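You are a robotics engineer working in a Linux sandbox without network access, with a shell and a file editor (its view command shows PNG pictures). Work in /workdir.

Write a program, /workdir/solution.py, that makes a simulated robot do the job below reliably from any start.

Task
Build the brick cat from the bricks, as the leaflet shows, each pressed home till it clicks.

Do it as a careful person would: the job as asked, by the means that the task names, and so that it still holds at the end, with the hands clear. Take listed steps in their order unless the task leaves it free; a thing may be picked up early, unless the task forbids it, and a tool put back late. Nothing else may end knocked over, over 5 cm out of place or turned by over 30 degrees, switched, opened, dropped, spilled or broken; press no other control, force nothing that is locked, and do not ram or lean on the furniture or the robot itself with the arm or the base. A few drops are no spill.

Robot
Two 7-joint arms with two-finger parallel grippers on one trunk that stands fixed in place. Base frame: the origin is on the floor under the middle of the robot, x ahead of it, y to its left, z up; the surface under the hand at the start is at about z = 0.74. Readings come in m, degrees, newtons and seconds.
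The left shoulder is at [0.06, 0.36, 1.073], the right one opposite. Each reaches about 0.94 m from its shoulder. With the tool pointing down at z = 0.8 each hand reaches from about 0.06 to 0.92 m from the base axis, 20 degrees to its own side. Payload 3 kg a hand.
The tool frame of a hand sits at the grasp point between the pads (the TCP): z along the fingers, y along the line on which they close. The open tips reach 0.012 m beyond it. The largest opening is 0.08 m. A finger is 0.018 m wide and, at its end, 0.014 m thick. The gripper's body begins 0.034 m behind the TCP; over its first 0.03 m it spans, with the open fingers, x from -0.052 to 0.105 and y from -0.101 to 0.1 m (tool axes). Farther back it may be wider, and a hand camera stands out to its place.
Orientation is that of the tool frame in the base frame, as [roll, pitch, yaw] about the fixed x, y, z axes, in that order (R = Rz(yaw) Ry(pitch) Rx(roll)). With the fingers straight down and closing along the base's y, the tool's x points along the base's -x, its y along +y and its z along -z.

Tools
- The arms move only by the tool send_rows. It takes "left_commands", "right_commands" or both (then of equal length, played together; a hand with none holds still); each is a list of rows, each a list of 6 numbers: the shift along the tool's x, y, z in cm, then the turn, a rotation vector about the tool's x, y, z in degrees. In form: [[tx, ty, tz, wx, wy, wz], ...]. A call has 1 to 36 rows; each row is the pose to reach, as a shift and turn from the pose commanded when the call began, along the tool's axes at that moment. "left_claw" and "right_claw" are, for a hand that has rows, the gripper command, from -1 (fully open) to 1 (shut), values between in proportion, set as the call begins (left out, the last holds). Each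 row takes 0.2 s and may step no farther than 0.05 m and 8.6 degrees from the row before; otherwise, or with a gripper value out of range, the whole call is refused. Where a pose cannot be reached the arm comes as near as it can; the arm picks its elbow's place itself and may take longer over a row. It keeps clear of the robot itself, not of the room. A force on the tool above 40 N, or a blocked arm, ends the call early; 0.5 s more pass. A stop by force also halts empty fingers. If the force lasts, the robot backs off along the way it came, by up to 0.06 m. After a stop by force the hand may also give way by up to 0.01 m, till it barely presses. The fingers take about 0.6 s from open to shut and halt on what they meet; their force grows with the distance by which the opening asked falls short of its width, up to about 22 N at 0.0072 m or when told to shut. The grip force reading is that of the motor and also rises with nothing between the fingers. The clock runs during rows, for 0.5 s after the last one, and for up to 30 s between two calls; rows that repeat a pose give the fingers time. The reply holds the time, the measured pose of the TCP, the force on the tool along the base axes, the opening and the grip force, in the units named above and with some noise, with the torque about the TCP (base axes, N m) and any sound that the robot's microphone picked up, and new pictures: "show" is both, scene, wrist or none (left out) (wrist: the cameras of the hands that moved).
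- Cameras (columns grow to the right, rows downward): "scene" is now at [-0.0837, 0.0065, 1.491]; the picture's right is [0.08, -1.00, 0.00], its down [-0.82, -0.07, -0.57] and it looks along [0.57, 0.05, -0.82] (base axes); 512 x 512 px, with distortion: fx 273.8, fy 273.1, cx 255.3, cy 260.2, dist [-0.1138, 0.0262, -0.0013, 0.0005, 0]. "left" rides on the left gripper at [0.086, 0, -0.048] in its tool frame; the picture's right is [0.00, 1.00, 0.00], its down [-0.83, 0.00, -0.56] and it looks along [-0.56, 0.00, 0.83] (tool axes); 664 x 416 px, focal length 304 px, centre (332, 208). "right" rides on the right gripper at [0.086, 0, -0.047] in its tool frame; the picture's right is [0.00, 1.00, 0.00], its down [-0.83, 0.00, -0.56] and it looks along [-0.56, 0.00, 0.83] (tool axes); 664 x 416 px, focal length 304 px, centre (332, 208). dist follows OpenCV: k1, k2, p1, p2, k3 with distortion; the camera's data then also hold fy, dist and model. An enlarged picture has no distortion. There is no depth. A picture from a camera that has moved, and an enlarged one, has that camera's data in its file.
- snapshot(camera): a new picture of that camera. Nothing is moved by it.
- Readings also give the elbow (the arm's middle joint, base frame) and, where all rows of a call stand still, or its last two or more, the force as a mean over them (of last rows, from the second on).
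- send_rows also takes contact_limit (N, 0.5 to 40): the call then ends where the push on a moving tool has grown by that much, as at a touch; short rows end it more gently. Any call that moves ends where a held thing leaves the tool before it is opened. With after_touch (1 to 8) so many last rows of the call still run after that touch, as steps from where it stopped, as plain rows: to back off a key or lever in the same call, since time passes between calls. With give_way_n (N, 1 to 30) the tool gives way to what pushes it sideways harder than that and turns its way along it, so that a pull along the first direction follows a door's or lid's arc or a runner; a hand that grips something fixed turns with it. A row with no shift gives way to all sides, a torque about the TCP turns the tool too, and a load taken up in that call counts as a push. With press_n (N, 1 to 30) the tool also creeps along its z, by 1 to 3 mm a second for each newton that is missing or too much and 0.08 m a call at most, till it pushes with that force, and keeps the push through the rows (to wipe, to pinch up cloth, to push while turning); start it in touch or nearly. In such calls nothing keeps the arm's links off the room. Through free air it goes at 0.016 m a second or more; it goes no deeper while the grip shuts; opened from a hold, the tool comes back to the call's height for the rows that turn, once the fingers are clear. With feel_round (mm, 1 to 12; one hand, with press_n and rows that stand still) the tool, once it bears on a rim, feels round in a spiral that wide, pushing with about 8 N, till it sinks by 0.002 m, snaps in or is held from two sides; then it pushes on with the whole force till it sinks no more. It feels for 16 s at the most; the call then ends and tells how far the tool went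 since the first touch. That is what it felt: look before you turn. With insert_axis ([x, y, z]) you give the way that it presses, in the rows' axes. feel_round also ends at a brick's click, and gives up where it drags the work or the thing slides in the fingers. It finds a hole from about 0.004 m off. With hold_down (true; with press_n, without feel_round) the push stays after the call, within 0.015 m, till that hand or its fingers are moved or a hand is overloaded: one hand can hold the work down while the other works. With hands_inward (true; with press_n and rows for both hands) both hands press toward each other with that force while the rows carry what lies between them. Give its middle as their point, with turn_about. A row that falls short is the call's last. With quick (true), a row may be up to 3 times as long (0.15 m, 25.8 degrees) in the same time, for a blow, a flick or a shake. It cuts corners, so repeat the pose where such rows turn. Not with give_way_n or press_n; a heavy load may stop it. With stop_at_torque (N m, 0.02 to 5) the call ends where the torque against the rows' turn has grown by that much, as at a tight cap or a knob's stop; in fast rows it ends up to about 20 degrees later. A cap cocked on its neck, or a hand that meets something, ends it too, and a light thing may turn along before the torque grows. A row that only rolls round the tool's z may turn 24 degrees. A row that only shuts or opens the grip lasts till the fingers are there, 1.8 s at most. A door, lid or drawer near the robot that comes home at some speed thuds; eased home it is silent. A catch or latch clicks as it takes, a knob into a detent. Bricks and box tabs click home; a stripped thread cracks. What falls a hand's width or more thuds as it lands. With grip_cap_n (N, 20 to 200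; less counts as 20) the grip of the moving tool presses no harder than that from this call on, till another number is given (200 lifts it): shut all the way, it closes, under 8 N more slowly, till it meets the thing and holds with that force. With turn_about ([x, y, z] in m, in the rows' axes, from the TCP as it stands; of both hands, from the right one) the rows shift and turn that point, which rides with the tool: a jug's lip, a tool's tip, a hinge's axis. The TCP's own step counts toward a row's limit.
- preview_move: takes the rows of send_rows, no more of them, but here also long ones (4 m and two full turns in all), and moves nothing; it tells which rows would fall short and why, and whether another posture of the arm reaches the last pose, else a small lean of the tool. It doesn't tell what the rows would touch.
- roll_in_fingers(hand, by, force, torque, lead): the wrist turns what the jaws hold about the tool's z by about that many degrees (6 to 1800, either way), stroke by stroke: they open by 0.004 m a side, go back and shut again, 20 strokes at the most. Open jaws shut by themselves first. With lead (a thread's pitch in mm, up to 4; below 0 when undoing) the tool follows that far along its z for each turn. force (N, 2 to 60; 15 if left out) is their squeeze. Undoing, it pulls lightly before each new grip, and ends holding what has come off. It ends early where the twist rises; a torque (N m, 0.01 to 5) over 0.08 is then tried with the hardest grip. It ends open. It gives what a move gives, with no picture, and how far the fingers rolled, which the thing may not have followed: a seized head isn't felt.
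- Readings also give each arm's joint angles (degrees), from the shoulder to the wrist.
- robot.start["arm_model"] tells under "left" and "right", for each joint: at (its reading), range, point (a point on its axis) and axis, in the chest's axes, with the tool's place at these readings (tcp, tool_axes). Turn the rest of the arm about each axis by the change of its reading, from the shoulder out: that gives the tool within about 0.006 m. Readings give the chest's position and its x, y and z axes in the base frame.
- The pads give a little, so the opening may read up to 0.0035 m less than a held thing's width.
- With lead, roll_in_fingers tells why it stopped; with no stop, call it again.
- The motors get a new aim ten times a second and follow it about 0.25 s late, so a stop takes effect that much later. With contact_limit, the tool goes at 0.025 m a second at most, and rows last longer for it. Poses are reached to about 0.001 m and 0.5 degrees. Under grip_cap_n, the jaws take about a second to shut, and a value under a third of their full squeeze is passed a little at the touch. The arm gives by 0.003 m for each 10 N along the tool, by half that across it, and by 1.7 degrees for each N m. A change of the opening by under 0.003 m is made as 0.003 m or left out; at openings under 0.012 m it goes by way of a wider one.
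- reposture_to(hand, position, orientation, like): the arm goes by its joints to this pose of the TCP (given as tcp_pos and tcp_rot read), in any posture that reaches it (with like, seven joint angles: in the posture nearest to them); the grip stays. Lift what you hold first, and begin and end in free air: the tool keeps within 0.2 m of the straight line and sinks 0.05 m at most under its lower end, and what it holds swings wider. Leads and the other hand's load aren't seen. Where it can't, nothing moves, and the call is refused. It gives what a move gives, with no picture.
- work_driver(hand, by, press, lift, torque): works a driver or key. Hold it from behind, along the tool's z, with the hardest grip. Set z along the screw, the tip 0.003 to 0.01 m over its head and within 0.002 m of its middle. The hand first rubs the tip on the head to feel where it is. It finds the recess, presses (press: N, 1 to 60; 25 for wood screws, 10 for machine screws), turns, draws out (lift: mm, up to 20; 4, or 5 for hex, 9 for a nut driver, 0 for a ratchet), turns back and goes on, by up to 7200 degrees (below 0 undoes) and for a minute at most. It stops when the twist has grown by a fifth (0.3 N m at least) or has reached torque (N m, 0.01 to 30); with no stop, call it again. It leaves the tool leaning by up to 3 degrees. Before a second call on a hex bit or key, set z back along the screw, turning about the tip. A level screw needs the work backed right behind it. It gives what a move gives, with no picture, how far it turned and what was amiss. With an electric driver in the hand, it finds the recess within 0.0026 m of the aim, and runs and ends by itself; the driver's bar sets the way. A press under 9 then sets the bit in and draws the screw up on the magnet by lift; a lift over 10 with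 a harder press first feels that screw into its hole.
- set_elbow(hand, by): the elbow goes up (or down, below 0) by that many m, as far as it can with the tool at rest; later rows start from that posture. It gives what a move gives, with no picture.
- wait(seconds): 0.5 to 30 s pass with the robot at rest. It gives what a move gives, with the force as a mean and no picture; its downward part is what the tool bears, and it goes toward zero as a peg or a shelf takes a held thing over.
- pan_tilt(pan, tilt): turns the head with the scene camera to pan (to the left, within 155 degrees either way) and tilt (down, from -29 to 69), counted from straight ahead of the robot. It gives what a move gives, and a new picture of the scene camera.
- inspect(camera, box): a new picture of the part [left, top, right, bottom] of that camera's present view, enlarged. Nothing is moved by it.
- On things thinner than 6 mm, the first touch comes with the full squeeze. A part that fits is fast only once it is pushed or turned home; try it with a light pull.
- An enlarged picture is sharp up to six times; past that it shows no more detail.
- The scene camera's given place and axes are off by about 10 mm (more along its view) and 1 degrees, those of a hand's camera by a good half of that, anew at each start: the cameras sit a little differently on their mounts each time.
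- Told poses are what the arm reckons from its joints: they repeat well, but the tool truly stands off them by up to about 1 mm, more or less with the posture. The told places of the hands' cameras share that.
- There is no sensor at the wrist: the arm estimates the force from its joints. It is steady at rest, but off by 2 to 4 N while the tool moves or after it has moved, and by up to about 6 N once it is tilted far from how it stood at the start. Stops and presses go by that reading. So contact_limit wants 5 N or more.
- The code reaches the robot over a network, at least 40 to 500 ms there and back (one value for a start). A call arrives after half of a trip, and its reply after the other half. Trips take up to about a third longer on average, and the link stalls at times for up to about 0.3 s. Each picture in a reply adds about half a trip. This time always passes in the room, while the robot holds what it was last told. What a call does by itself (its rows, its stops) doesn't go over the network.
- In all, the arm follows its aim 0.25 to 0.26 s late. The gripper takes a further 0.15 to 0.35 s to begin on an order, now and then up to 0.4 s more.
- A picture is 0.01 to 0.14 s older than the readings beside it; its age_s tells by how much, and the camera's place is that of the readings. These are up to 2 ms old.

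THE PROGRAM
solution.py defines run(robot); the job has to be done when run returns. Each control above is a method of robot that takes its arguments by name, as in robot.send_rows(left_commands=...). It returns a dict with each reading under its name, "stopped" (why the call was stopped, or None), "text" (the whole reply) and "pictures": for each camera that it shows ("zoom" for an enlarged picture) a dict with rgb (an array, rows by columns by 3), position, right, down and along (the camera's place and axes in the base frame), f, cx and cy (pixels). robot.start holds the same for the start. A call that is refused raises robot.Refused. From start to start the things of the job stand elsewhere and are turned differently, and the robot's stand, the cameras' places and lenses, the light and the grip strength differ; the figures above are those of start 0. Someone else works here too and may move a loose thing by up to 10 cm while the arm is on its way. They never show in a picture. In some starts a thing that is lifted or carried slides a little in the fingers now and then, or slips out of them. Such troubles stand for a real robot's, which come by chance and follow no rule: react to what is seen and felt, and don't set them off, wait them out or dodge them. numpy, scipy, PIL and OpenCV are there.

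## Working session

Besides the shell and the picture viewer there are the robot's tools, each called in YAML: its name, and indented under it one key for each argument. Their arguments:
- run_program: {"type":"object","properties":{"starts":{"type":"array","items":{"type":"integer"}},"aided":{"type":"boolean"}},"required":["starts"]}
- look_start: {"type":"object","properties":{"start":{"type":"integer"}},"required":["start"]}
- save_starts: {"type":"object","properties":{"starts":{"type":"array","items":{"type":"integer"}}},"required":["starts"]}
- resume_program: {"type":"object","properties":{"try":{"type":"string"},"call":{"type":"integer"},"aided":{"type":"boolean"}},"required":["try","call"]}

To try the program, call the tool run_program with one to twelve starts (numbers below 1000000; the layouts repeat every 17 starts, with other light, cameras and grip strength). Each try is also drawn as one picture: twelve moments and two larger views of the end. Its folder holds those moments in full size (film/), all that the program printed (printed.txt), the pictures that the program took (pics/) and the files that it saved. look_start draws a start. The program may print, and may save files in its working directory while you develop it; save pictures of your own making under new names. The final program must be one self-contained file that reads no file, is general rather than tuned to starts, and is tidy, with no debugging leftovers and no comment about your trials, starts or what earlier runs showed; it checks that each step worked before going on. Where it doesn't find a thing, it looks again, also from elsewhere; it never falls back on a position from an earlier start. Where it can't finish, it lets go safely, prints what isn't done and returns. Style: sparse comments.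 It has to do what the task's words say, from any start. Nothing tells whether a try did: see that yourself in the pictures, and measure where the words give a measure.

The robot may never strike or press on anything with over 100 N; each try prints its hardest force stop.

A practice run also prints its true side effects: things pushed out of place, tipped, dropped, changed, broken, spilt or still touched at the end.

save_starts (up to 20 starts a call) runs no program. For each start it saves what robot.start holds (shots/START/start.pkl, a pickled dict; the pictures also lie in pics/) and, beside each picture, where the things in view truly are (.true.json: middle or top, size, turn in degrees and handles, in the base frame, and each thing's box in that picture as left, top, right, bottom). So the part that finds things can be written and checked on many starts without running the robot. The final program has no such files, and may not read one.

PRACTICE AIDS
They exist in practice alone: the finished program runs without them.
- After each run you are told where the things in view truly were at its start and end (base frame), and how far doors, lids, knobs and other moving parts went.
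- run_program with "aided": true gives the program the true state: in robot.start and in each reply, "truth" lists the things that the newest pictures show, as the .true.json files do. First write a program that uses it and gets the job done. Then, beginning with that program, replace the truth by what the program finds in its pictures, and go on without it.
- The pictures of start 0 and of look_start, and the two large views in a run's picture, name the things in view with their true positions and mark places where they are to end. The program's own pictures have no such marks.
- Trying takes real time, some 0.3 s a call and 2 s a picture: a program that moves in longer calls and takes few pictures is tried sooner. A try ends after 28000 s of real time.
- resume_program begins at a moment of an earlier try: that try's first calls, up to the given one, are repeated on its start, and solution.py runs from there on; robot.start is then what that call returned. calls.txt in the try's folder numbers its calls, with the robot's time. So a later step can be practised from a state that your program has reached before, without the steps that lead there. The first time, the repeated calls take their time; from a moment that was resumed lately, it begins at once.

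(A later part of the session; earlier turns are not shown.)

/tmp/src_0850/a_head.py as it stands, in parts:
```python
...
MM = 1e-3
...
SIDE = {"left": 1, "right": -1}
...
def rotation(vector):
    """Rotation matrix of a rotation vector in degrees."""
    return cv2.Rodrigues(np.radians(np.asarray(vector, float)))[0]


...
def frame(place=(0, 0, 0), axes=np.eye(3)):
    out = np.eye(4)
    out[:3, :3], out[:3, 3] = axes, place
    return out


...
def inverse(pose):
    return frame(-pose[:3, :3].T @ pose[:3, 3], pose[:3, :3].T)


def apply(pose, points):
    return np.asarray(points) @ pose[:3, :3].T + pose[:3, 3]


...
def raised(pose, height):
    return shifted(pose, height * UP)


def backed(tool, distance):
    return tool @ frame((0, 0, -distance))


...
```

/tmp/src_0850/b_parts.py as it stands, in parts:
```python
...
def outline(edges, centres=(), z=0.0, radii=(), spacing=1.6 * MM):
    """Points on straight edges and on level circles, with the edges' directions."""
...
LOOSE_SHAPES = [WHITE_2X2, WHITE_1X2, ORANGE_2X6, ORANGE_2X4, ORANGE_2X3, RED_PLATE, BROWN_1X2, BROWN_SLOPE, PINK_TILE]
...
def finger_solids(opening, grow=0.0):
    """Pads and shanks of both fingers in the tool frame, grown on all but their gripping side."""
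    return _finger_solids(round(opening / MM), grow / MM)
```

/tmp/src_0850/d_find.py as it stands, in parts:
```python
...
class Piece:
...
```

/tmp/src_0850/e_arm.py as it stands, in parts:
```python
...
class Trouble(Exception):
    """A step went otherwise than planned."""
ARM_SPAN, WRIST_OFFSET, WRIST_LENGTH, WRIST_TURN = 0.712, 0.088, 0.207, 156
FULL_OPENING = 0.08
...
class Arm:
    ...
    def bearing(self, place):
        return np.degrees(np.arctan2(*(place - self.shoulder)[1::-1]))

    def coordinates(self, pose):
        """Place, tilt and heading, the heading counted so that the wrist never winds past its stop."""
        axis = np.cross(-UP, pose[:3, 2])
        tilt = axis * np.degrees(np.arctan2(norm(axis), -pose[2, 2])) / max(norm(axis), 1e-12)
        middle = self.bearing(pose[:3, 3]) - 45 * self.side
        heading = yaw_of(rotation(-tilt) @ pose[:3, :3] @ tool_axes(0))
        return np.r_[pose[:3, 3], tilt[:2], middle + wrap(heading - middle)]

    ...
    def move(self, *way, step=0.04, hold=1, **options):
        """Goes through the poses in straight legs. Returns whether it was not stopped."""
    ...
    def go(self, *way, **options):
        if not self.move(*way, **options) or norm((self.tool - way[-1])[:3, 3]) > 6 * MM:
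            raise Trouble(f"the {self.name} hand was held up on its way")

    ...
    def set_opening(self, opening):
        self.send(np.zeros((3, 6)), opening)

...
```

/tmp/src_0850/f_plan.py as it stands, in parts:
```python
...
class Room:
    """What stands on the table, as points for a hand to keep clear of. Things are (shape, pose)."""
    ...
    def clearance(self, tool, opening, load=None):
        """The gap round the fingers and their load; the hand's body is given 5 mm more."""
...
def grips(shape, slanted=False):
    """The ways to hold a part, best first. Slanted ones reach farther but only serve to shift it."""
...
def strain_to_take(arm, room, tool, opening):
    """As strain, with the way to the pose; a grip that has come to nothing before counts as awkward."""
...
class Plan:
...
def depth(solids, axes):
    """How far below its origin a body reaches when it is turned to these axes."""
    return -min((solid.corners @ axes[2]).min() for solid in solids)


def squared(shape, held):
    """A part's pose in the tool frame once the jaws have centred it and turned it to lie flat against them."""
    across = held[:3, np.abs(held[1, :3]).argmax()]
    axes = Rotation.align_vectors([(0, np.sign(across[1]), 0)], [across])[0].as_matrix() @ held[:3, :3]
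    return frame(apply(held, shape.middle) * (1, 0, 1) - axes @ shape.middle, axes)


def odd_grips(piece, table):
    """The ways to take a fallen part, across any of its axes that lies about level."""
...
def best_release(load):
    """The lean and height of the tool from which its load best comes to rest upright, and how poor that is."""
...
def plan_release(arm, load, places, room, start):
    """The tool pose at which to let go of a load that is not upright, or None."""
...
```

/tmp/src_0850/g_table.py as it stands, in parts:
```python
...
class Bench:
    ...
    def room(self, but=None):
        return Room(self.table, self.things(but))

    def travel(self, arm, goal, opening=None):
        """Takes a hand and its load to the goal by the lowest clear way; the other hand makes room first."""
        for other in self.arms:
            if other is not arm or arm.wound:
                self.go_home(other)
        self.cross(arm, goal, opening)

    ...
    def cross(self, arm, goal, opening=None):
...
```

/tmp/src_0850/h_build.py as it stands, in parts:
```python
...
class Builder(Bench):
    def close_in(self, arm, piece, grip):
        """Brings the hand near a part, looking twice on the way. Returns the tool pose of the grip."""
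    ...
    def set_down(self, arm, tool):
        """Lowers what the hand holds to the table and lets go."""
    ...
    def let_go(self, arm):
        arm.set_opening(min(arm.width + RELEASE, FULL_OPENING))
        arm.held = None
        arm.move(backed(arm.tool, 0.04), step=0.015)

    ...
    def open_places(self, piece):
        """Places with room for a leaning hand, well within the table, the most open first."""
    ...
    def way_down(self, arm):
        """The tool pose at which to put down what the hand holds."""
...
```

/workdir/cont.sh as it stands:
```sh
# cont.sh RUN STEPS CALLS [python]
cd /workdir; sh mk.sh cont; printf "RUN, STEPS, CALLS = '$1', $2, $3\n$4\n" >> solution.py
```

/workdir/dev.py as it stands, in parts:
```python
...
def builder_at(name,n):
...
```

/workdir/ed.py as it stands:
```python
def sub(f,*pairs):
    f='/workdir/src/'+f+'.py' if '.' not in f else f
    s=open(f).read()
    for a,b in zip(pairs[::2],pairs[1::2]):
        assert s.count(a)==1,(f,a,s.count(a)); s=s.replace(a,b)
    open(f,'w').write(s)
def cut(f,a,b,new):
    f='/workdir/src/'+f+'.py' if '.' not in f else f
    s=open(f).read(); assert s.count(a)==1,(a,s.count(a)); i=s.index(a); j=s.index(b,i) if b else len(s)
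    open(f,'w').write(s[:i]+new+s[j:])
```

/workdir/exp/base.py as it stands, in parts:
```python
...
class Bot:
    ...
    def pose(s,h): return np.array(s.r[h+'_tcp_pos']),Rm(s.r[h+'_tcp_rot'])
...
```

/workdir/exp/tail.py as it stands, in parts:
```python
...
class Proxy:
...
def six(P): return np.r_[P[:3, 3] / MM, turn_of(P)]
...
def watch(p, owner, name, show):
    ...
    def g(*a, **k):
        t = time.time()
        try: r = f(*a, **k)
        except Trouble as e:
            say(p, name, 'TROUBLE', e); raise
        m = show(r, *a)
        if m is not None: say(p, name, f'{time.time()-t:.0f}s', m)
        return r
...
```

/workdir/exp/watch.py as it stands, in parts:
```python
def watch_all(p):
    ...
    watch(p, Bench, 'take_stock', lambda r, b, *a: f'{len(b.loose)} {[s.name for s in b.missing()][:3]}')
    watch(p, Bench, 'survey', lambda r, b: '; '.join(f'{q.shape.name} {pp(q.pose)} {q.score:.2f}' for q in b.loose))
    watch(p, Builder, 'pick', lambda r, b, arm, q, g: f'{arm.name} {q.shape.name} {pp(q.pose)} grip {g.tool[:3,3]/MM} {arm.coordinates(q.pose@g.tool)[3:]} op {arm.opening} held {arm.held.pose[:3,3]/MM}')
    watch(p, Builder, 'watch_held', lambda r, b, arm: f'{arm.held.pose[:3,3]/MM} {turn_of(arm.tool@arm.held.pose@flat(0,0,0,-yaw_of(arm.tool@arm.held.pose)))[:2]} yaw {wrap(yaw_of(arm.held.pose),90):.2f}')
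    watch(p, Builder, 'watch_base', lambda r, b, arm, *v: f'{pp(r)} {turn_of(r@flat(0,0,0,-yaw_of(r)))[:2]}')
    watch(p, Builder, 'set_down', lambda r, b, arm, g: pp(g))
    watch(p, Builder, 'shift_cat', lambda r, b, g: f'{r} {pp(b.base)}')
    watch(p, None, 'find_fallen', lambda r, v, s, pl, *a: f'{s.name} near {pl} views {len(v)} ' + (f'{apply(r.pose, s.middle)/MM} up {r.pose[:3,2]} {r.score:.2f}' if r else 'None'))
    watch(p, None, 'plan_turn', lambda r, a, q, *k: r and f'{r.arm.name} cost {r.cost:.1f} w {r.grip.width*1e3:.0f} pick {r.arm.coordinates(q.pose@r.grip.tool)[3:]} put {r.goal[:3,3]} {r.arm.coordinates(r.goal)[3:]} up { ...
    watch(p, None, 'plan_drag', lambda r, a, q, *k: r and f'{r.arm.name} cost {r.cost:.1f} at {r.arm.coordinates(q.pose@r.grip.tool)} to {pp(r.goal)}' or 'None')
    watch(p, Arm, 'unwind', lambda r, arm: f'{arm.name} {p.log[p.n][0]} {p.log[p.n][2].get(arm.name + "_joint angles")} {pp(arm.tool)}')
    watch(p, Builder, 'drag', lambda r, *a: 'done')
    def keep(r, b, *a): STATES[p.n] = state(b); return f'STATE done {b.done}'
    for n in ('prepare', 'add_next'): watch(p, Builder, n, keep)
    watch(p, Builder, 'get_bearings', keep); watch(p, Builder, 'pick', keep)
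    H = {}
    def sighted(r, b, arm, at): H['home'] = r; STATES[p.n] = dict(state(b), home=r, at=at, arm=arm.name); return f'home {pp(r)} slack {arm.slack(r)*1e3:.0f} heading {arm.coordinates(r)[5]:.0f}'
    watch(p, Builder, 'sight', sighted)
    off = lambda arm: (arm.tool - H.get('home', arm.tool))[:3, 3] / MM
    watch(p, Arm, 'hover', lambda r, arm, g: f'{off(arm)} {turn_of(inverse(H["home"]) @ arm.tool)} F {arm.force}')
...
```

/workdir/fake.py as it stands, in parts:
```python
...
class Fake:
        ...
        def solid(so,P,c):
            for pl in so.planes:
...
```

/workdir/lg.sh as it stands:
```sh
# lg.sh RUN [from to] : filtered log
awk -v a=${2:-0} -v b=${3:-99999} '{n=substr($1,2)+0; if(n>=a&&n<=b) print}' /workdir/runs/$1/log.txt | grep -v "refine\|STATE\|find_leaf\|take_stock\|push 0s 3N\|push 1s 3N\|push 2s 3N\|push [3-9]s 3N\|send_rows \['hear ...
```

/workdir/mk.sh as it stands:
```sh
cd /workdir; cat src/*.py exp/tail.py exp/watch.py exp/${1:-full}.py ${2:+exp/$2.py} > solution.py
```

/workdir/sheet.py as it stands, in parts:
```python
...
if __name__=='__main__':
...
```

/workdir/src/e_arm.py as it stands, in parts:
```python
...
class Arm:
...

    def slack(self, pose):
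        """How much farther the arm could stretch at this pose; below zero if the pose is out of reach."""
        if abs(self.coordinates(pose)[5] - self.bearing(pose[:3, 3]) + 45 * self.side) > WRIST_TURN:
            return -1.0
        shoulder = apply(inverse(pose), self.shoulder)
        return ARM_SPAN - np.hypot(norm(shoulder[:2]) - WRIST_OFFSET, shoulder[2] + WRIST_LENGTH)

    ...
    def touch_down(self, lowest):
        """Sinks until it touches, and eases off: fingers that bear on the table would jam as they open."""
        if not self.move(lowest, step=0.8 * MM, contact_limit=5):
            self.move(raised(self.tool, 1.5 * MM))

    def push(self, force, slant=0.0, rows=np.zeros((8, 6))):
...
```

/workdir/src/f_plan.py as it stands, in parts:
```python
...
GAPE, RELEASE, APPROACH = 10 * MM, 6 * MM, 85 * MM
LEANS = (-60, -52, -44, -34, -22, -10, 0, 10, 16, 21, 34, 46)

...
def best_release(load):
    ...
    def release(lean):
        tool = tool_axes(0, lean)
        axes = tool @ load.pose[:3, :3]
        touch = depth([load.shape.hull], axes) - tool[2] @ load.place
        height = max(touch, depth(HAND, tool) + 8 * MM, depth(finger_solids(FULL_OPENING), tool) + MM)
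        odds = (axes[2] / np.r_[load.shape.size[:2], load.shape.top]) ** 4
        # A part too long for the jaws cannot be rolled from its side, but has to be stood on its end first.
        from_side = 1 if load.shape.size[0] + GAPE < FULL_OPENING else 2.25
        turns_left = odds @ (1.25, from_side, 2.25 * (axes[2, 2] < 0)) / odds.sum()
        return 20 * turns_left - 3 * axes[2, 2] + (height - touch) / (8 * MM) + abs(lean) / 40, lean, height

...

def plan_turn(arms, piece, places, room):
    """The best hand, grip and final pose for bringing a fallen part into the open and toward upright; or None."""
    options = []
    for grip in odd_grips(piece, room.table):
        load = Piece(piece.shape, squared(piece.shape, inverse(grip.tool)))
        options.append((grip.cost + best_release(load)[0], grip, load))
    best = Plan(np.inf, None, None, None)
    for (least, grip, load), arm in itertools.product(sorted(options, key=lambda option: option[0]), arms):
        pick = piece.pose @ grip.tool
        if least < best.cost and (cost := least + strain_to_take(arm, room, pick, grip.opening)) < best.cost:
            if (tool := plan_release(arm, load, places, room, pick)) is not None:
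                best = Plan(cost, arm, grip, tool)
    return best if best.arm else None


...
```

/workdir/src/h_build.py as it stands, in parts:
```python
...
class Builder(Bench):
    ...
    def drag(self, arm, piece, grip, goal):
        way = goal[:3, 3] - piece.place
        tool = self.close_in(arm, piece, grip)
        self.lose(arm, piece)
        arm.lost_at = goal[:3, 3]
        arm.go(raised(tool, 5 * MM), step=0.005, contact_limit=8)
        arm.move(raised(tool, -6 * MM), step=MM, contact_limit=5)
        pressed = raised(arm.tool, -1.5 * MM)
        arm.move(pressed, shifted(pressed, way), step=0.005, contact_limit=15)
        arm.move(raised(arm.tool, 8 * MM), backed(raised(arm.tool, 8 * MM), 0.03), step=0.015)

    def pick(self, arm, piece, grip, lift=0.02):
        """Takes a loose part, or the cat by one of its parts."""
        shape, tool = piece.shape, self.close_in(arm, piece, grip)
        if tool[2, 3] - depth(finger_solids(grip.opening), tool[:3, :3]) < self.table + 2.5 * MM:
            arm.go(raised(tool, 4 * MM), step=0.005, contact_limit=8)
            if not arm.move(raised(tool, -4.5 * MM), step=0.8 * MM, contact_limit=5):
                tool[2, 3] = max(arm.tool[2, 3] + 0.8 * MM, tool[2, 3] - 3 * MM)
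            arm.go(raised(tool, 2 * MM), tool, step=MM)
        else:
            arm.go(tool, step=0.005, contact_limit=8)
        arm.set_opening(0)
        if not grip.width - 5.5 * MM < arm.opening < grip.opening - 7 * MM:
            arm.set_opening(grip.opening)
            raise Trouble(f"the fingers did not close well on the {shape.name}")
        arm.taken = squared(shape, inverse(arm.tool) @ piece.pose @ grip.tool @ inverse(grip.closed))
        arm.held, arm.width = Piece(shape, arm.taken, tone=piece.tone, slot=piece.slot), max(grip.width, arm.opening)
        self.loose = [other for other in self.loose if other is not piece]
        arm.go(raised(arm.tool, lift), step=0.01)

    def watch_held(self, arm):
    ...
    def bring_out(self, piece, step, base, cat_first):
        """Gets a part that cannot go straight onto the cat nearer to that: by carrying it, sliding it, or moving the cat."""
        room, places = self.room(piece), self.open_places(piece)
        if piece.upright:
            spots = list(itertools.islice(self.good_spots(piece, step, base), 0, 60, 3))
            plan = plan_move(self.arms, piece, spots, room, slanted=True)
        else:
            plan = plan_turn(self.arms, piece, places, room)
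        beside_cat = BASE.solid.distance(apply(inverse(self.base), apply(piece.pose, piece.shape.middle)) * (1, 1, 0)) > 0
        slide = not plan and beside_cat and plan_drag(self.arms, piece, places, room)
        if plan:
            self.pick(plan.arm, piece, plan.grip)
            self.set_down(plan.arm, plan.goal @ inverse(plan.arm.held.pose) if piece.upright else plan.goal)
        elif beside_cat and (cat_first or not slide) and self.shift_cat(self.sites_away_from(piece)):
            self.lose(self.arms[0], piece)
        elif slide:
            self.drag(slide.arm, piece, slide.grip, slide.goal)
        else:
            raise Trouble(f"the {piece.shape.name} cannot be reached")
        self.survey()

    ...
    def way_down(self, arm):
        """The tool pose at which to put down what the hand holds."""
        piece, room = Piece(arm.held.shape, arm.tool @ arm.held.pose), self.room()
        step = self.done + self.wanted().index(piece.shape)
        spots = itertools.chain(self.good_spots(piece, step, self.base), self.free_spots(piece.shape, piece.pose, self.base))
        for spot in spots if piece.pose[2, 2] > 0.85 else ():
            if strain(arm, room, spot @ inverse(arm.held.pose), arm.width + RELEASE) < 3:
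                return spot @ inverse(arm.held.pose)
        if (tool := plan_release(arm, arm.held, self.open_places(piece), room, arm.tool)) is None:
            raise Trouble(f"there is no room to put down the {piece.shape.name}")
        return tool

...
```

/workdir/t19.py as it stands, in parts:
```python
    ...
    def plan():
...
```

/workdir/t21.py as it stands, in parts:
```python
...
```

```bash
cd /workdir && python t21.py 029_start417 238 250 | cut -c1-230; W=190 sh lg.sh 029_start417 225 270 | grep -v "hover\|push\|watch_\|sight\|survey\|find_base" | head; grep DROP runs/029_start423/log.txt;  W=170 sh lg.sh 029_start423 280 900 | grep -v "hover\|push\|watch_\|sight\|survey\|find_base\|feel\|send_rows \[\"stopped" | head -60
```

```text
238 left 4 [-0.  0. -4. -0. -0.  0.] {} -> [698.  -51.5 843.7] [179.9   0.  105.3] F [0.1 1.1 1.3] op 0.0375   
239 snapshot left
240 left 10 [28.2   8.24  0.55  0.1  -0.02 19.74] {'left_claw': -0.04} -> [704.5 242.7 839.2] [-179.9   -0.1   85.3] F [-0.4  1.5  0.7] op 0.0416   
241 snapshot left
242 left 3 [-0.01 -0.11  5.48 -0.1  -0.1  -0.28] {} -> [703.8 241.9 784.2] [-179.8   -0.1   85.4] F [-0.5  0.8  0.7] op 0.0416   
243 snapshot left
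244 left 7 [ 0.04 -0.03  2.68 -0.2  -0.1  -0.09] {'contact_limit': 8} -> [703.1 243.  757.1] [179.7  -0.2  85.9] F [-0.2  0.4  1.7] op 0.0416   
245 left 12 [-0.07  0.04  0.82  0.3  -0.2   0.4 ] {'contact_limit': 5} -> [703.9 242.2 752.4] [-180.     0.1   85.4] F [-0.1  1.   5.7] op 0.0416   
246 left 7 [ 0.01 -0.05 -0.1  -0.    0.1  -0.1 ] {} -> [703.3 242.3 752.4] [-180.     0.1   85.4] F [-1.8  1.2  5.4] op 0.0416   
247 left 3 [0. 0. 0. 0. 0. 0.] {'left_claw': 1.0} -> [702.6 242.4 752.5] [180.   -0.1  85.4] F [0.1 1.2 1. ] op 0.0378 stopped in row 1 (left hand): the force on the tool passed i  
248 left 3 [0. 0. 0. 0. 0. 0.] {'left_claw': -0.04} -> [703.6 242.5 752.3] [180.    0.   85.4] F [-0.2  0.8  0. ] op 0.0418   
249 left 4 [ 0.   0.  -3.5  0.   0.  -0. ] {} -> [703.3 242.4 787.6] [180.    0.   85.4] F [-0.1  0.4  0.2] op 0.0418   
250 left 17 [ -6.97  -3.75 -14.41  11.55  10.66 -94.08] {'left_claw': -1.0} -> [660.8 176.1 931.7] [-180.   -13.8 -179.9] F [-0.6  0.7  0.8] op 0.0799   
[226] pick 26s left white 2x2 brick (811.0,153.1,740.4|64.5) grip [0. 0. 20.] [0. -0. -115.47] op 0.0305 held [0.15 0. 19.84]
[239] is_on 1s True 0.85
[247] send_rows ['stopped in row 1 (left hand): the force on the tool passed its limit at 40 N (the readings are from after the stop); the commanded pose is now the measured one']
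[248] pick TROUBLE the fingers did not close well on the red 2x2 plate
[248] pick TROUBLE the fingers did not close well on the red 2x2 plate
[248] add_next TROUBLE the fingers did not close well on the red 2x2 plate
[248] work TROUBLE the fingers did not close well on the red 2x2 plate
[257] send_rows ["stopped in row 11 (left hand): the force on the tool changed by as much as was asked; the commanded pose now lies on the row's line, as far along as the tool got"]
[260] pick 34s left red 2x2 plate (702.9,243.0,740.4|85.7) grip [0. 0. 13.] [0. -0. 85.69] op 0.0305 held [-0.06 -0. 12.54]
[268] feel 10s 1.2
[240] DROP brown 1x2 brick [0.66 0.06 0.86]
[537] DROP brown sloped brick [0.64 0.06 0.91]
[282] pick 34s left brown 1x2 brick (567.1,152.0,748.4|-124.8) grip [-0.12 -11.38 17.83] [12.55 18.07 -34.77] op 0.0307 held [12.14 -0. 17.76]
[284] send_rows ['left hand out of reach, approached as far as the arm can: row 6 (row 6: joint 6 at its end (1 is at the shoulder); short by 0.004 m and 0.0 degrees)']
[285] send_rows ['left hand out of reach, approached as far as the arm can: row 11 (row 11: joint 6 at its end (1 is at the shoulder); short by 0.003 m and 0.0 degrees)']
[287] set_down 13s (645.0,225.0,800.4|150.0)
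[312] find_fallen 16s brown 1x2 brick near [0.64 0.23 0.75] views 5 [639.18 231.1 748.53] up [-0.98 -0.22 -0.01] 0.59
[312] plan_turn 2s left cost 10.1 w 32 pick [4.83 -21.46 -167.31] put [0.65 0.2 0.8 ] [-23. -39.84 -30. ] up [-0. -0.38 0.92]
[319] pick 39s left brown 1x2 brick (649.9,233.5,748.6|102.8) grip [-0.02 -11.39 5.61] [4.87 -21.45 -167.21] op 0.0311 held [1.21 0. 12.87]
[321] send_rows ['left hand out of reach, approached as far as the arm can: row 4 (row 4: joint 6 at its end (1 is at the shoulder); short by 0.007 m and 0.0 degrees)']
[322] send_rows ['left hand out of reach, approached as far as the arm can: row 15 (row 15: joint 6 at its end (1 is at the shoulder); short by 0.003 m and 0.0 degrees)']
[324] set_down 17s (645.0,200.0,800.4|150.0)
[349] find_fallen 33s brown 1x2 brick near [0.64 0.21 0.75] views 5 [636.82 206.18 748.34] up [-0.89 0.46 0.01] 0.63
[349] plan_turn 3s left cost 7.4 w 32 pick [-15.6 -30.21 -207.31] put [0.65 0.2 0.78] [0. 34. -180.] up [0. -0.37 0.93]
[356] pick 38s left brown 1x2 brick (646.7,200.7,748.3|62.7) grip [0. -12.11 11.78] [-15.58 -30.22 -207.28] op 0.0309 held [2.89 0. 16.98]
[361] set_down 20s (645.0,200.0,779.0|-0.0)
[386] find_fallen 37s brown 1x2 brick near [0.66 0.2 0.75] views 5 [663.81 200.52 748.54] up [1. 0.05 0.02] 0.64
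[386] plan_turn 4s left cost 7.2 w 32 pick [-1.03 21.98 2.67] put [0.65 0.22 0.8 ] [-23. -39.84 -30. ] up [0. 0.36 0.93]
[395] pick 37s left brown 1x2 brick (652.5,200.0,748.3|92.5) grip [0.03 7.42 11.85] [-0.94 21.98 2.46] op 0.0312 held [7.4 -0. 11.45]
[398] send_rows ['left hand out of reach, approached as far as the arm can: row 8 (row 8: joint 6 at its end (1 is at the shoulder); short by 0.003 m and 0.0 degrees)']
[400] set_down 15s (645.0,225.0,800.4|150.0)
[425] find_fallen 23s brown 1x2 brick near [0.64 0.24 0.75] views 5 [636.97 233.81 752.17] up [0. 0. 1.] 0.72
[432] pick 35s left brown 1x2 brick (636.7,233.6,740.5|39.7) grip [0. 0. 20.] [0. -0. -50.26] op 0.0307 held [-0.52 -0. 19.73]
[444] is_on 1s True 0.71
[452] pick 19s left orange 2x3 brick (699.9,159.7,740.5|91.9) grip [0. 0. 20.] [0. -0. -88.07] op 0.0307 held [-0.14 -0. 19.83]
[465] is_on 1s True 0.81
[472] pick 21s left white 1x2 brick (628.6,293.8,740.5|76.7) grip [0. 0. 20.] [0. -0. 76.75] op 0.0147 held [0.43 -0. 20.04]
[484] is_on 2s True 0.90
[491] pick 31s left orange 2x4 brick (707.6,273.9,740.5|98.8) grip [0. 0. 15.] [0. -0. -171.25] op 0.063 held [-0.58 -0. 15.23]
[505] is_on 2s True 0.82
[515] pick 30s right pink tile (735.4,-238.9,740.5|92.6) grip [0. 4. 13.] [0. -0. 2.58] op 0.0309 held [-4.57 0. 12.95]
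[528] is_on 2s True 0.94
[535] pick 21s right brown sloped brick (619.7,122.3,740.5|122.8) grip [-1. 0. 20.] [0. -0. -57.16] op 0.0147 held [0.94 0. 19.44]
[537] send_rows ['heard: thud']
[537] DROP brown sloped brick [0.64 0.06 0.91]
[538] add_next TROUBLE the brown sloped brick slipped out of the fingers
[538] work TROUBLE the brown sloped brick slipped out of the fingers
[572] find_fallen 21s brown sloped brick near [0.63 0.1 0.75] views 6 [628.88 105.05 747.18] up [0.57 0.3 -0.77] 0.74
[572] plan_turn 1s None
[572] plan_drag 5s left cost 2.2 at [0.63 0.11 0.78 -38.11 22. 60. ] to (647.3,144.8,756.1|-151.7)
[580] drag 48s done
[612] find_fallen 24s brown sloped brick near [0.62 0.1 0.75] views 6 [621.95 102.69 746.91] up [0.57 0.31 -0.76] 0.82
[612] plan_turn 1s None
[612] plan_drag 3s left cost 1.1 at [0.63 0.1 0.78 -7.18 -19.73 -20. ] to (640.3,142.4,755.8|-151.9)
[620] drag 39s done
[652] find_fallen 23s brown sloped brick near [0.62 0.13 0.75] views 6 [620.87 128.1 748.37] up [0.16 -0.99 -0.02] 0.56
[652] plan_turn 0s left cost 21.8 w 32 pick [-0. 0. -80.67] put [0.72 0.22 0.76] [-21. 0. -90.] up [0. -0.94 0.34]
[661] pick 35s left brown sloped brick (618.9,139.1,748.6|-171.2) grip [0.03 -4.99 5.61] [-0. 0. -81.16] op 0.0312 held [6.48 -0. 4.73]
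[667] set_down 21s (720.0,225.0,755.9|90.0)
[692] find_fallen 18s brown sloped brick near [0.72 0.23 0.75] views 5 [721.75 223.54 748.47] up [0.05 -1. -0. ] 0.66
[692] plan_turn 0s left cost 4.0 w 32 pick [15.98 0.72 92.58] put [0.72 0.22 0.78] [-60. 0. 90.] up [-0. -0.25 0.97]
[701] pick 32s left brown sloped brick (721.5,235.7,748.5|-177.5) grip [-0.02 -7.01 11.68] [15.98 0.7 92.52] op 0.0311 held [-9.78 0. 10.34]
[706] set_down 19s (720.0,225.0,775.5|-90.0)
[731] find_fallen 18s brown sloped brick near [0.73 0.24 0.75] views 5 [726.98 244.69 748.22] up [-0.09 1. 0.01] 0.72
[731] plan_turn 0s left cost 3.9 w 32 pick [-20.91 -1.99 -84.55] put [0.72 0.22 0.77] [-45.03 26. 60. ] up [-0. 0.28 0.96]
[740] pick 28s left brown sloped brick (728.1,232.3,748.1|-174.1) grip [-0.01 7.67 11.78] [-20.89 -2.16 -84.09] op 0.0311 held [-7.69 -0. 10.8 ]
[745] set_down 19s (720.0,225.0,767.3|-120.0)
[770] find_fallen 17s brown sloped brick near [0.73 0.24 0.75] views 5 [731.25 237.17 748.53] up [0.56 0.83 0.01] 0.69
[770] plan_turn 0s left cost 3.9 w 32 pick [-17.44 11.7 -123.87] put [0.7 0.25 0.77] [26. -45.03 -150. ] up [0. -0.28 0.96]
[779] pick 33s left brown sloped brick (724.2,226.9,748.4|-34.2) grip [0.06 -7.37 11.81] [-17.38 11.79 -124.17] op 0.0311 held [-8.22 -0. 10.89]
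[784] set_down 19s (695.0,250.0,767.3|30.0)
[809] find_fallen 16s brown sloped brick near [0.69 0.25 0.75] views 5 [691.84 248.61 752.17] up [0. 0. 1.] 0.73
```

```bash
cd /workdir && cat > t28.py <<'E'
import pickle,glob,numpy as np
out=[]
for f in sorted(glob.glob('runs/02[579]_start*/log.pkl')):
    d=pickle.load(open(f,'rb'))['calls']
    for n,(name,kw,r) in d.items():
        if name=='send_rows' and kw.get('contact_limit')==5 and n+2 in d:
            h='left' if 'left_commands' in kw else 'right'
            if d[n+2][1].get(h+'_claw')==1.0:
                a,b,c=d[n-1][2],d[n+1][2],d[n+2][2]
                out.append((bool(r['stopped']),(b[h+'_tcp_pos'][2]-r[h+'_tcp_pos'][2])*1e3,r[h+'_wrist_force'][2]-a[h+'_wrist_force'][2],b[h+'_wrist_force'][2],bool(c['stopped']),c[h+'_tcp_pos'][2]*1e3-b[h+'_tcp_pos'][2]*1e3,kw[h+'_commands'][-1][2]))
o=np.array(out,float); np.set_printoptions(precision=1,suppress=True,linewidth=200)
print(len(o),'stopped',o[:,0].sum(),'force stops',o[:,4].sum())
for s in (0,1):
    q=o[o[:,0]==s]; print(s,'rise',np.percentile(q[:,1],[0,10,25,50,75,90,100]),'F after',np.percentile(q[:,3],[0,10,25,50,75,90,100]))
q=o[(o[:,1]<0.35)]; print(q[:,:6])
E
python t28.py
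```

```text
133 stopped 126.0 force stops 1.0
0 rise [-0.1 -0.   0.   0.   0.6  1.7  3.3] F after [-1.2 -0.8 -0.4  0.6  2.2  4.1  5.4]
1 rise [0.1 0.3 0.6 0.8 1.  1.2 1.6] F after [-2.3 -1.1 -0.3  0.6  1.3  1.9  4. ]
[[ 0.  -0.1  3.9  3.2  0.   0.2]
 [ 1.   0.3  0.5  2.   0.   0.1]
 [ 1.   0.1  0.3 -1.4  0.   0.1]
 [ 1.   0.3  0.2 -1.9  0.   0.1]
 [ 1.   0.2  0.9  0.2  0.   0. ]
 [ 1.   0.3  1.4  0.3  0.   0. ]
 [ 1.   0.2  0.9  0.8  0.   0.1]
 [ 1.   0.3 -0.7  0.7  0.   0. ]
 [ 1.   0.3  0.8  1.7  0.   0.1]
 [ 1.   0.3  0.   2.9  0.   0.1]
 [ 0.   0.   1.7 -0.2  0.   0. ]
 [ 1.   0.3 -0.1  1.8  0.   0.3]
 [ 1.   0.1  0.4  2.   0.   0.8]
 [ 0.   0.   4.   5.4  1.   0.1]
 [ 1.   0.2  0.4  1.3  0.   0. ]
 [ 0.   0.   3.6  1.2  0.   0. ]
 [ 1.   0.2  1.  -0.8  0.   0.6]
 [ 1.   0.3 -0.2  1.6  0.   0.1]]
```

```bash
cd /workdir && cat > /tmp/e3.py <<'E'
from ed import *
sub('e_arm','''        if not self.move(lowest, step=0.8 * MM, contact_limit=5):
            self.move(raised(self.tool, 1.5 * MM))
''','''        self.move(lowest, step=0.8 * MM, contact_limit=5)
        self.move(raised(self.tool, 1.5 * MM))
''')
sub('h_build','''            if not arm.move(raised(tool, -4.5 * MM), step=0.8 * MM, contact_limit=5):
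                tool[2, 3] = max(arm.tool[2, 3] + 0.8 * MM, tool[2, 3] - 3 * MM)
''','''            arm.move(raised(tool, -4.5 * MM), step=0.8 * MM, contact_limit=5)
            tool[2, 3] = max(arm.tool[2, 3] + MM, tool[2, 3] - 3 * MM)
''',
'''        arm.set_opening(0)
        if not grip.width - 5.5 * MM < arm.opening < grip.opening - 7 * MM:
            arm.set_opening(grip.opening)
            raise Trouble(f"the fingers did not close well on the {shape.name}")
        arm.taken = squared(shape, inverse(arm.tool) @ piece.pose @ grip.tool @ inverse(grip.closed))
        arm.held, arm.width = Piece(shape, arm.taken, tone=piece.tone, slot=piece.slot), max(grip.width, arm.opening)
        self.loose = [other for other in self.loose if other is not piece]
        arm.go(raised(arm.tool, lift), step=0.01)
''','''        self.grasp(arm, piece, grip)
        self.loose = [other for other in self.loose if other is not piece]
        arm.go(raised(arm.tool, lift), step=0.01)

    def grasp(self, arm, piece, grip):
        arm.set_opening(0)
        if not grip.width - 5.5 * MM < arm.opening < grip.opening - 7 * MM:
            arm.set_opening(grip.opening)
            raise Trouble(f"the fingers did not close well on the {piece.shape.name}")
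        arm.taken = squared(piece.shape, inverse(arm.tool) @ piece.pose @ grip.tool @ inverse(grip.closed))
        arm.held = Piece(piece.shape, arm.taken, tone=piece.tone, slot=piece.slot)
        arm.width = max(grip.width, arm.opening)

    def hand_over(self, giver):
        """Passes a part that is held upside down to the other hand, which takes it from the top. Returns that hand."""
        taker, = (arm for arm in self.arms if arm is not giver)
        load, grip = giver.held, counter_grip(giver.held, giver.width, 2 * MM)
        if not grip:
            return giver
        self.travel(giver, meeting(giver, taker, grip) @ inverse(load.pose))
        piece = Piece(load.shape, giver.tool @ load.pose, tone=load.tone)
        try:
            self.cross(taker, backed(piece.pose @ grip.tool, 0.06), min(grip.opening + 6 * MM, FULL_OPENING))
            taker.go(piece.pose @ grip.tool, step=0.005, contact_limit=8)
            self.grasp(taker, piece, grip)
        except Trouble:
            taker.move(backed(taker.tool, 0.06), step=0.015)
            raise
        self.let_go(giver)
        return taker
''',
'''        shape, tool = piece.shape, self.close_in(arm, piece, grip)
''','''        tool = self.close_in(arm, piece, grip)
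''',
'''            self.set_down(plan.arm, plan.goal @ inverse(plan.arm.held.pose) if piece.upright else plan.goal)
''','''            if plan.goal is None:
                arm = self.hand_over(plan.arm)
                self.set_down(arm, self.way_down(arm))
            else:
                self.set_down(plan.arm, plan.goal @ inverse(plan.arm.held.pose) if piece.upright else plan.goal)
''',
'''        for spot in spots if piece.pose[2, 2] > 0.85 else ():''','''        for spot in spots if arm.held.pose[2, 2] < -0.85 else ():''')
sub('f_plan',
'''        odds = (axes[2] / np.r_[load.shape.size[:2], load.shape.top]) ** 4
''','''        # Set down gently, a part settles on the face below its middle; the farther it falls, the more chance decides.
        odds = np.abs(axes[2] / np.r_[load.shape.size[:2], load.shape.top]) ** (1 + 11 * np.exp((touch - height) / (4 * MM)))
''',
'''def plan_turn(arms, piece, places, room):
    """The best hand, grip and final pose for bringing a fallen part into the open and toward upright; or None."""
    options = []
    for grip in odd_grips(piece, room.table):
        load = Piece(piece.shape, squared(piece.shape, inverse(grip.tool)))
        options.append((grip.cost + best_release(load)[0], grip, load))
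    best = Plan(np.inf, None, None, None)
    for (least, grip, load), arm in itertools.product(sorted(options, key=lambda option: option[0]), arms):
        pick = piece.pose @ grip.tool
        if least < best.cost and (cost := least + strain_to_take(arm, room, pick, grip.opening)) < best.cost:
            if (tool := plan_release(arm, load, places, room, pick)) is not None:
                best = Plan(cost, arm, grip, tool)
    return best if best.arm else None
''','''def counter_grip(load, width, gap):
    """The other hand's best grip from the top on a part that one hand holds from below; or None."""
    if load.pose[2, 2] < 0.9:
        return None
    edges = [edge for solid in finger_solids(width) for edge in solid.edges()]
    hand = Room(-np.inf, [])
    hand.points = apply(inverse(load.pose), outline(edges, spacing=3 * MM)[0])
    return next((grip for grip in grips(load.shape) if hand.clearance(grip.tool, grip.width) > gap), None)


def meeting(giver, taker, grip):
    """The pose in the air at which the part suits both wrists best for passing it over."""
    def awkwardness(pose):
        tools = {giver: pose @ inverse(giver.held.pose), taker: pose @ grip.tool}
        return sum(arm.twist(tool) ** 2 + 1e4 * tool[2, 2] for arm, tool in tools.items())

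    return min((frame(MEETING_PLACE, rotation((90 * giver.side, 0, 0)) @ rotation((0, 0, turn)))
                for turn in range(0, 360, 15)), key=awkwardness)


def plan_turn(arms, piece, places, room):
    """The best hand and grip for a fallen part, with the pose at which to let go unless it is handed over; or None."""
    options = []
    for grip in odd_grips(piece, room.table):
        load = Piece(piece.shape, squared(piece.shape, inverse(grip.tool)))
        passed = counter_grip(load, grip.width, 5 * MM)
        options.append((grip.cost + (10 * (1 - load.pose[2, 2]) if passed else best_release(load)[0]), grip, load, passed))
    best = Plan(np.inf, None, None, None)
    for (least, grip, load, passed), arm in itertools.product(sorted(options, key=lambda option: option[0]), arms):
        pick = piece.pose @ grip.tool
        if least < best.cost and (cost := least + strain_to_take(arm, room, pick, grip.opening)) < best.cost:
            tool = None if passed else plan_release(arm, load, places, room, pick)
            if passed or tool is not None:
                best = Plan(cost, arm, grip, tool)
    return best if best.arm else None
''',
"LEANS = (","MEETING_PLACE = (0.64, 0, 1.0)\nLEANS = (")
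sub('e_arm','''    def slack(self, pose):
        """How much farther the arm could stretch at this pose; below zero if the pose is out of reach."""
        if abs(self.coordinates(pose)[5] - self.bearing(pose[:3, 3]) + 45 * self.side) > WRIST_TURN:
''','''    def twist(self, pose):
        """How far the wrist is turned from the middle of its range."""
        return self.coordinates(pose)[5] - self.bearing(pose[:3, 3]) + 45 * self.side

    def slack(self, pose):
        """How much farther the arm could stretch at this pose; below zero if the pose is out of reach."""
        if abs(self.twist(pose)) > WRIST_TURN:
''')
sub('exp/watch.py',"put {r.goal[:3,3]} {r.arm.coordinates(r.goal)[3:]} up {(r.goal@inverse(r.grip.tool))[2,:3]}' or 'None')","' + ('HANDOVER' if r.goal is None else f'put {r.goal[:3,3]/MM} {r.arm.coordinates(r.goal)[3:]} up {(r.goal@inverse(r.grip.tool))[2,:3]}') or 'None')",
"    watch(p, Builder, 'drag',","    watch(p, Builder, 'hand_over', lambda r, b, g: f'{r.name} op {r.opening} held {six(r.held.pose)} joints {[p.log[p.n][2][h + \"_joint angles\"] for h in SIDE]}')\n    watch(p, Builder, 'drag',")
E
PYTHONPATH=. python /tmp/e3.py; export OMP_NUM_THREADS=1; cat > t29.py <<'E'
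from dev import *
r,b=builder_at('029_start421',315)
for shape in LOOSE_SHAPES:
  for name,ax in (('down',(180,0,0)),('side',(90,0,0))):
    axes=rotation((0,0,20))@rotation(ax); q=Piece(shape,frame((.68,-.25,b.table+depth([shape.hull],axes)),axes))
    b.loose=[q]; t=time.time(); pl=plan_turn(b.arms,q,b.open_places(q),b.room(q))
    if not pl: print(shape.name,name,None); continue
    a=pl.arm; load=Piece(shape,squared(shape,inverse(pl.grip.tool))); s=f'{shape.name} {name} {a.name} cost {pl.cost:.1f} w {pl.grip.width*1e3:.0f} pick {a.coordinates(q.pose@pl.grip.tool)[3:]} {time.time()-t:.0f}s '
    if pl.goal is None:
        a.held=load; o,=[x for x in b.arms if x is not a]; g=counter_grip(load,pl.grip.width,2*MM); P=meeting(a,o,g)
        print(s,'HAND',g.width,g.tool[:3,3]*1e3,a.coordinates(P@inverse(load.pose))[3:],o.coordinates(P@g.tool)[3:],round(a.slack(P@inverse(load.pose)),2),round(o.slack(P@g.tool),2)); a.held=None
    else:
        P=pl.goal@load.pose; print(s,'tilt',round(np.degrees(np.arccos(P[2,2]))),'drop',round((apply(P,shape.hull.corners)[:,2].min()-b.table)*1e3),a.coordinates(pl.goal)[3:])
E
python t29.py
```

```text
white 2x2 brick down right cost 0.5 w 32 pick [  0.  -0. 110.] 2s  HAND 0.0315 [ 0.  0. 15.] [ 90.   0. 120.] [-90.  -0. -30.] 0.19 0.2
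white 2x2 brick side right cost -0.6 w 32 pick [ 19.73   7.18 110.  ] 1s  tilt 25 drop 0 [-38.11 -22.   120.  ]
white 1x2 brick down right cost 0.5 w 16 pick [ 0. -0. 20.] 4s  HAND 0.0315 [ 0.  0. 15.] [ 90.   0. 120.] [-90.  -0. -30.] 0.19 0.2
white 1x2 brick side right cost 0.6 w 32 pick [ 19.73   7.18 110.  ] 1s  tilt 25 drop 0 [-38.11 -22.   120.  ]
orange 2x6 brick down right cost 2.7 w 32 pick [ 0. -0. 20.] 3s  HAND 0.0315 [ 4.  0. 15.] [90. -0. 75.] [-90.  -0. -75.] 0.19 0.2
orange 2x6 brick side right cost 30.5 w 23 pick [  7.18 -19.73  20.  ] 1s  tilt 90 drop 0 [-60.   0.  90.]
orange 2x4 brick down right cost 0.5 w 64 pick [  0.  -0. 110.] 2s  HAND 0.0315 [ 0.  0. 15.] [ 90.   0. 120.] [-90.  -0. -30.] 0.19 0.2
orange 2x4 brick side right cost -0.6 w 64 pick [ 19.73   7.18 110.  ] 1s  tilt 25 drop 0 [-38.11 -22.   120.  ]
orange 2x3 brick down right cost 0.5 w 48 pick [  0.  -0. 110.] 2s  HAND 0.0315 [ 0.  0. 15.] [ 90.   0. 120.] [-90.  -0. -30.] 0.19 0.2
orange 2x3 brick side right cost -0.6 w 48 pick [ 19.73   7.18 110.  ] 1s  tilt 25 drop 0 [-38.11 -22.   120.  ]
red 2x2 plate down right cost 1.5 w 32 pick [  0.  -0. 110.] 1s  HAND 0.0315 [ 0.  0. 13.] [ 90.   0. 120.] [-90.  -0. -30.] 0.19 0.2
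red 2x2 plate side right cost 0.1 w 32 pick [ 31.95  11.63 -70.  ] 1s  tilt 35 drop 0 [-18.19 -10.5  -60.  ]
brown 1x2 brick down right cost 0.5 w 16 pick [ 0. -0. 20.] 4s  HAND 0.0315 [ 0.  0. 15.] [ 90.   0. 120.] [-90.  -0. -30.] 0.19 0.2
brown 1x2 brick side right cost 0.6 w 32 pick [ 19.73   7.18 110.  ] 0s  tilt 25 drop 0 [-38.11 -22.   120.  ]
brown sloped brick down right cost 1.4 w 32 pick [  0.  -0. 110.] 3s  HAND 0.0155 [-1.  0. 15.] [ 90.   0. 120.] [-90.  -0. -30.] 0.19 0.2
brown sloped brick side right cost 2.5 w 32 pick [ 19.73   7.18 110.  ] 0s  tilt 25 drop 1 [-38.11 -22.   120.  ]
pink tile down right cost 2.2 w 16 pick [ 0. -0. 20.] 1s  HAND 0.0315 [ 0.  0. 13.] [ 90.   0. 120.] [-90.  -0. -30.] 0.19 0.2
pink tile side right cost 1.3 w 32 pick [ 31.95  11.63 -70.  ] 0s  tilt 46 drop 1 [ -8.66  -5.   -60.  ]
```

```bash
cd /workdir && sh cont.sh 029_start421 1 110 "
def tweak(b):
    for a in b.arms: a.held=None
    b.arms[0].lost_at=np.array([.70,.16,.75])" && echo ok
```

```text
ok
```

resume_program:
  try: "029_start421"
  call: 329

```text
start 421: the program ran to its end; ended at 1002 s after 100 calls; force stops 0; side effects: none; picture: runs/030_start421/film.png
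truly, at the start (base frame, m): green base plate middle [0.704, 0.038, 0.745], turned -89.0 degrees; white two-by-two brick middle [0.699, -0.097, 0.752], turned 81.0 degrees; white two-by-two brick middle [0.624, 0.096, 0.752], turned 117.0 degrees; orange two-by-six brick middle [0.775, -0.172, 0.752], turned 95.0 degrees; orange two-by-four brick middle [0.728, -0.272, 0.752], turned 92.0 degrees; white two-by-two brick middle [0.715, 0.184, 0.752], turned 61.0 degrees; red two-by-two building plate middle [0.781, 0.254, 0.745], turned 101.0 degrees; brown one-by-two brick middle [0.724, -0.16, 0.752], turned 94.0 degrees; orange two-by-three brick middle [0.878, 0.29, 0.752], turned 53.0 degrees; white one-by-two brick middle [0.643, 0.321, 0.752], turned 76.0 degrees; orange two-by-four brick middle [0.73, 0.276, 0.752], turned -89.0 degrees; pink one-by-two building tile middle [0.582, -0.113, 0.743], turned -68.0 degrees; brown one-by-two sloped brick middle [0.771, 0.188, 0.752], turned 126.0 degrees; brown one-by-two sloped brick middle [0.613, 0.232, 0.752], turned 64.0 degrees; leaflet middle [0.933, -0.072, 0.873], turned -85.0 degrees
truly, at the end (base frame, m): green base plate middle [0.604, 0.038, 0.745], turned -88.0 degrees; white two-by-two brick middle [0.603, 0.07, 0.758], turned 92.0 degrees; white two-by-two brick middle [0.605, 0.006, 0.758], turned 92.0 degrees; orange two-by-six brick middle [0.604, 0.038, 0.777], turned 92.0 degrees; orange two-by-four brick middle [0.728, -0.272, 0.752], turned 92.0 degrees; white two-by-two brick middle [0.605, 0.006, 0.797], turned 92.0 degrees; red two-by-two building plate middle [0.605, 0.006, 0.809], turned -178.0 degrees; brown one-by-two brick middle [0.724, -0.16, 0.752], turned 94.0 degrees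; orange two-by-three brick middle [0.781, 0.359, 0.752], turned 83.0 degrees; white one-by-two brick middle [0.643, 0.321, 0.752], turned 76.0 degrees; orange two-by-four brick middle [0.604, 0.054, 0.797], turned -88.0 degrees; pink one-by-two building tile middle [0.581, -0.141, 0.743], turned -68.0 degrees; brown one-by-two sloped brick middle [0.58, 0.16, 0.752], turned 124.0 degrees; brown one-by-two sloped brick middle [0.613, 0.232, 0.752], turned 64.0 degrees; leaflet middle [0.933, -0.072, 0.873], turned -85.0 degrees
[354] find_fallen 11s red 2x2 plate near [0.7 0.16 0.75] views 4 [696.37 160.41 746.25] up [0.01 0. -1. ] 0.84
[354] plan_turn 1s left cost 1.5 w 32 pick [0. 0. -119.39] HANDOVER
[363] pick 23s left red 2x2 plate (696.4,160.2,751.5|-29.4) grip [0.03 -0.03 -2.44] [0. 0. -119.42] op 0.031 held [-0.49 0. 1.35]
[369] hand_over 17s right op 0.0308 held [-0.32 -0. 12.55 -0. -179.91 -0. ] joints [[-50.3, 78.9, 80.4, 115.5, 31.6, 29.7, -148.7], [-9.8, 33.8, 28.9, 109.0, 91.8, 69.0, 
[376] set_down 21s (639.7,-120.0,753.5|179.8)
[385] pick 21s right pink tile (581.7,-112.5,741.0|111.8) grip [0. 0. 13.] [0. -0. 111.85] op 0.0148 held [-0.47 -0. 12.31]
[391] set_down 11s (580.2,-140.4,753.3|-68.3)
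[399] pick 25s left brown sloped brick (581.0,139.7,741.0|123.6) grip [7. -0. 16.14] [-6.67 -4.42 -56.43] op 0.0152 held [-4.58 0. 16.65]
[405] set_down 14s (576.1,165.8,756.8|123.8)
[415] pick 21s right red 2x2 plate (639.5,-119.3,741.0|-0.5) grip [0. 0. 13.] [0. -0. 89.47] op 0.0308 held [0.23 0. 12.51]
[423] feel 8s 1.2
[429] is_on 1s True 0.70
```

```bash
cd /workdir; python - <<'E'
import pickle,numpy as np,glob
d=pickle.load(open('runs/030_start421/log.pkl','rb'))['calls']
for n in range(363,374):
    r=d[n][2]
    if 'left_elbow' in r: print(n,d[n][0],[k for k in d[n][1] if 'comm' in k],r['time_s'],r['left_elbow'],r['right_elbow'],r['left_wrist_force'],r['right_wrist_force'],r['left_opening'],r['right_opening'],r['stopped'],r.get('heard'))
E_=[c[2]['left_elbow'] for f in glob.glob('runs/02[579]_*/log.pkl') for c in pickle.load(open(f,'rb'))['calls'].values() if 'left_elbow' in c[2]]
print(np.max(E_,0),np.min(E_,0))
E
ls runs/030_start421/film | head -20
```

```text
363 send_rows ['left_commands'] 848.2 [0.3491, 0.345, 1.2251] [0.192, -0.3759, 1.3709] [0.6, -0.2, -2.0] [-0.4, 0.6, 0.3] 0.031 0.08 None None
364 send_rows ['left_commands'] 852.7 [0.34, 0.5232, 1.1167] [0.192, -0.3759, 1.3709] [5.6, -0.7, -3.8] [0.6, -0.2, 0.2] 0.031 0.08 None None
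365 send_rows ['right_commands'] 856.0 [0.34, 0.5232, 1.1167] [0.2881, -0.3809, 1.3063] [5.7, -1.6, -4.8] [-1.6, 2.8, 0.6] 0.031 0.048 None None
366 send_rows ['right_commands'] 859.5 [0.34, 0.5232, 1.1167] [0.2989, -0.3609, 1.295] [5.3, -1.7, -3.7] [-0.8, 1.9, 1.6] 0.031 0.048 None None
367 send_rows ['right_commands'] 861.2 [0.34, 0.5232, 1.1167] [0.2989, -0.361, 1.296] [6.9, -1.4, -6.2] [-2.6, 1.3, 3.1] 0.031 0.0308 None None
368 send_rows ['left_commands'] 862.9 [0.34, 0.523, 1.115] [0.2989, -0.3613, 1.2949] [6.0, -0.9, -5.6] [-2.2, 2.4, 1.2] 0.038 0.0308 None None
369 send_rows ['left_commands'] 864.4 [0.3217, 0.5491, 1.12] [0.2989, -0.3613, 1.2949] [5.3, -2.1, -3.6] [-2.4, 2.1, 0.9] 0.038 0.0308 None None
370 send_rows ['left_commands'] 869.2 [0.1899, 0.4068, 1.3692] [0.2989, -0.3613, 1.2949] [-0.3, -2.0, 0.7] [0.5, 2.5, -0.1] 0.038 0.0308 None None
371 send_rows ['right_commands'] 873.7 [0.1899, 0.4068, 1.3692] [0.2989, -0.2571, 1.271] [0.7, 0.0, 0.8] [0.5, 0.2, 1.0] 0.038 0.0308 None None
372 send_rows ['right_commands'] 875.8 [0.1899, 0.4068, 1.3692] [0.3089, -0.251, 1.255] [0.4, -0.1, 1.1] [0.4, -1.1, 1.3] 0.038 0.0308 None None
373 send_rows ['right_commands'] 879.2 [0.1899, 0.4068, 1.3692] [0.3121, -0.25, 1.2498] [0.6, -0.1, 0.9] [0.6, -1.4, 1.6] 0.038 0.0308 stopped in row 13 (right hand): the force on the tool changed by as much as was asked; the commanded pose now lies on the row's line, as far along as the tool got None
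[0.3871 0.595  1.4001] [0.0151 0.119  1.038 ]
00_0s.png
01_27s.png
02_82s.png
03_110s.png
04_160s.png
05_239s.png
06_301s.png
07_416s.png
08_533s.png
09_674s.png
10_932s.png
11_1002s.png
```

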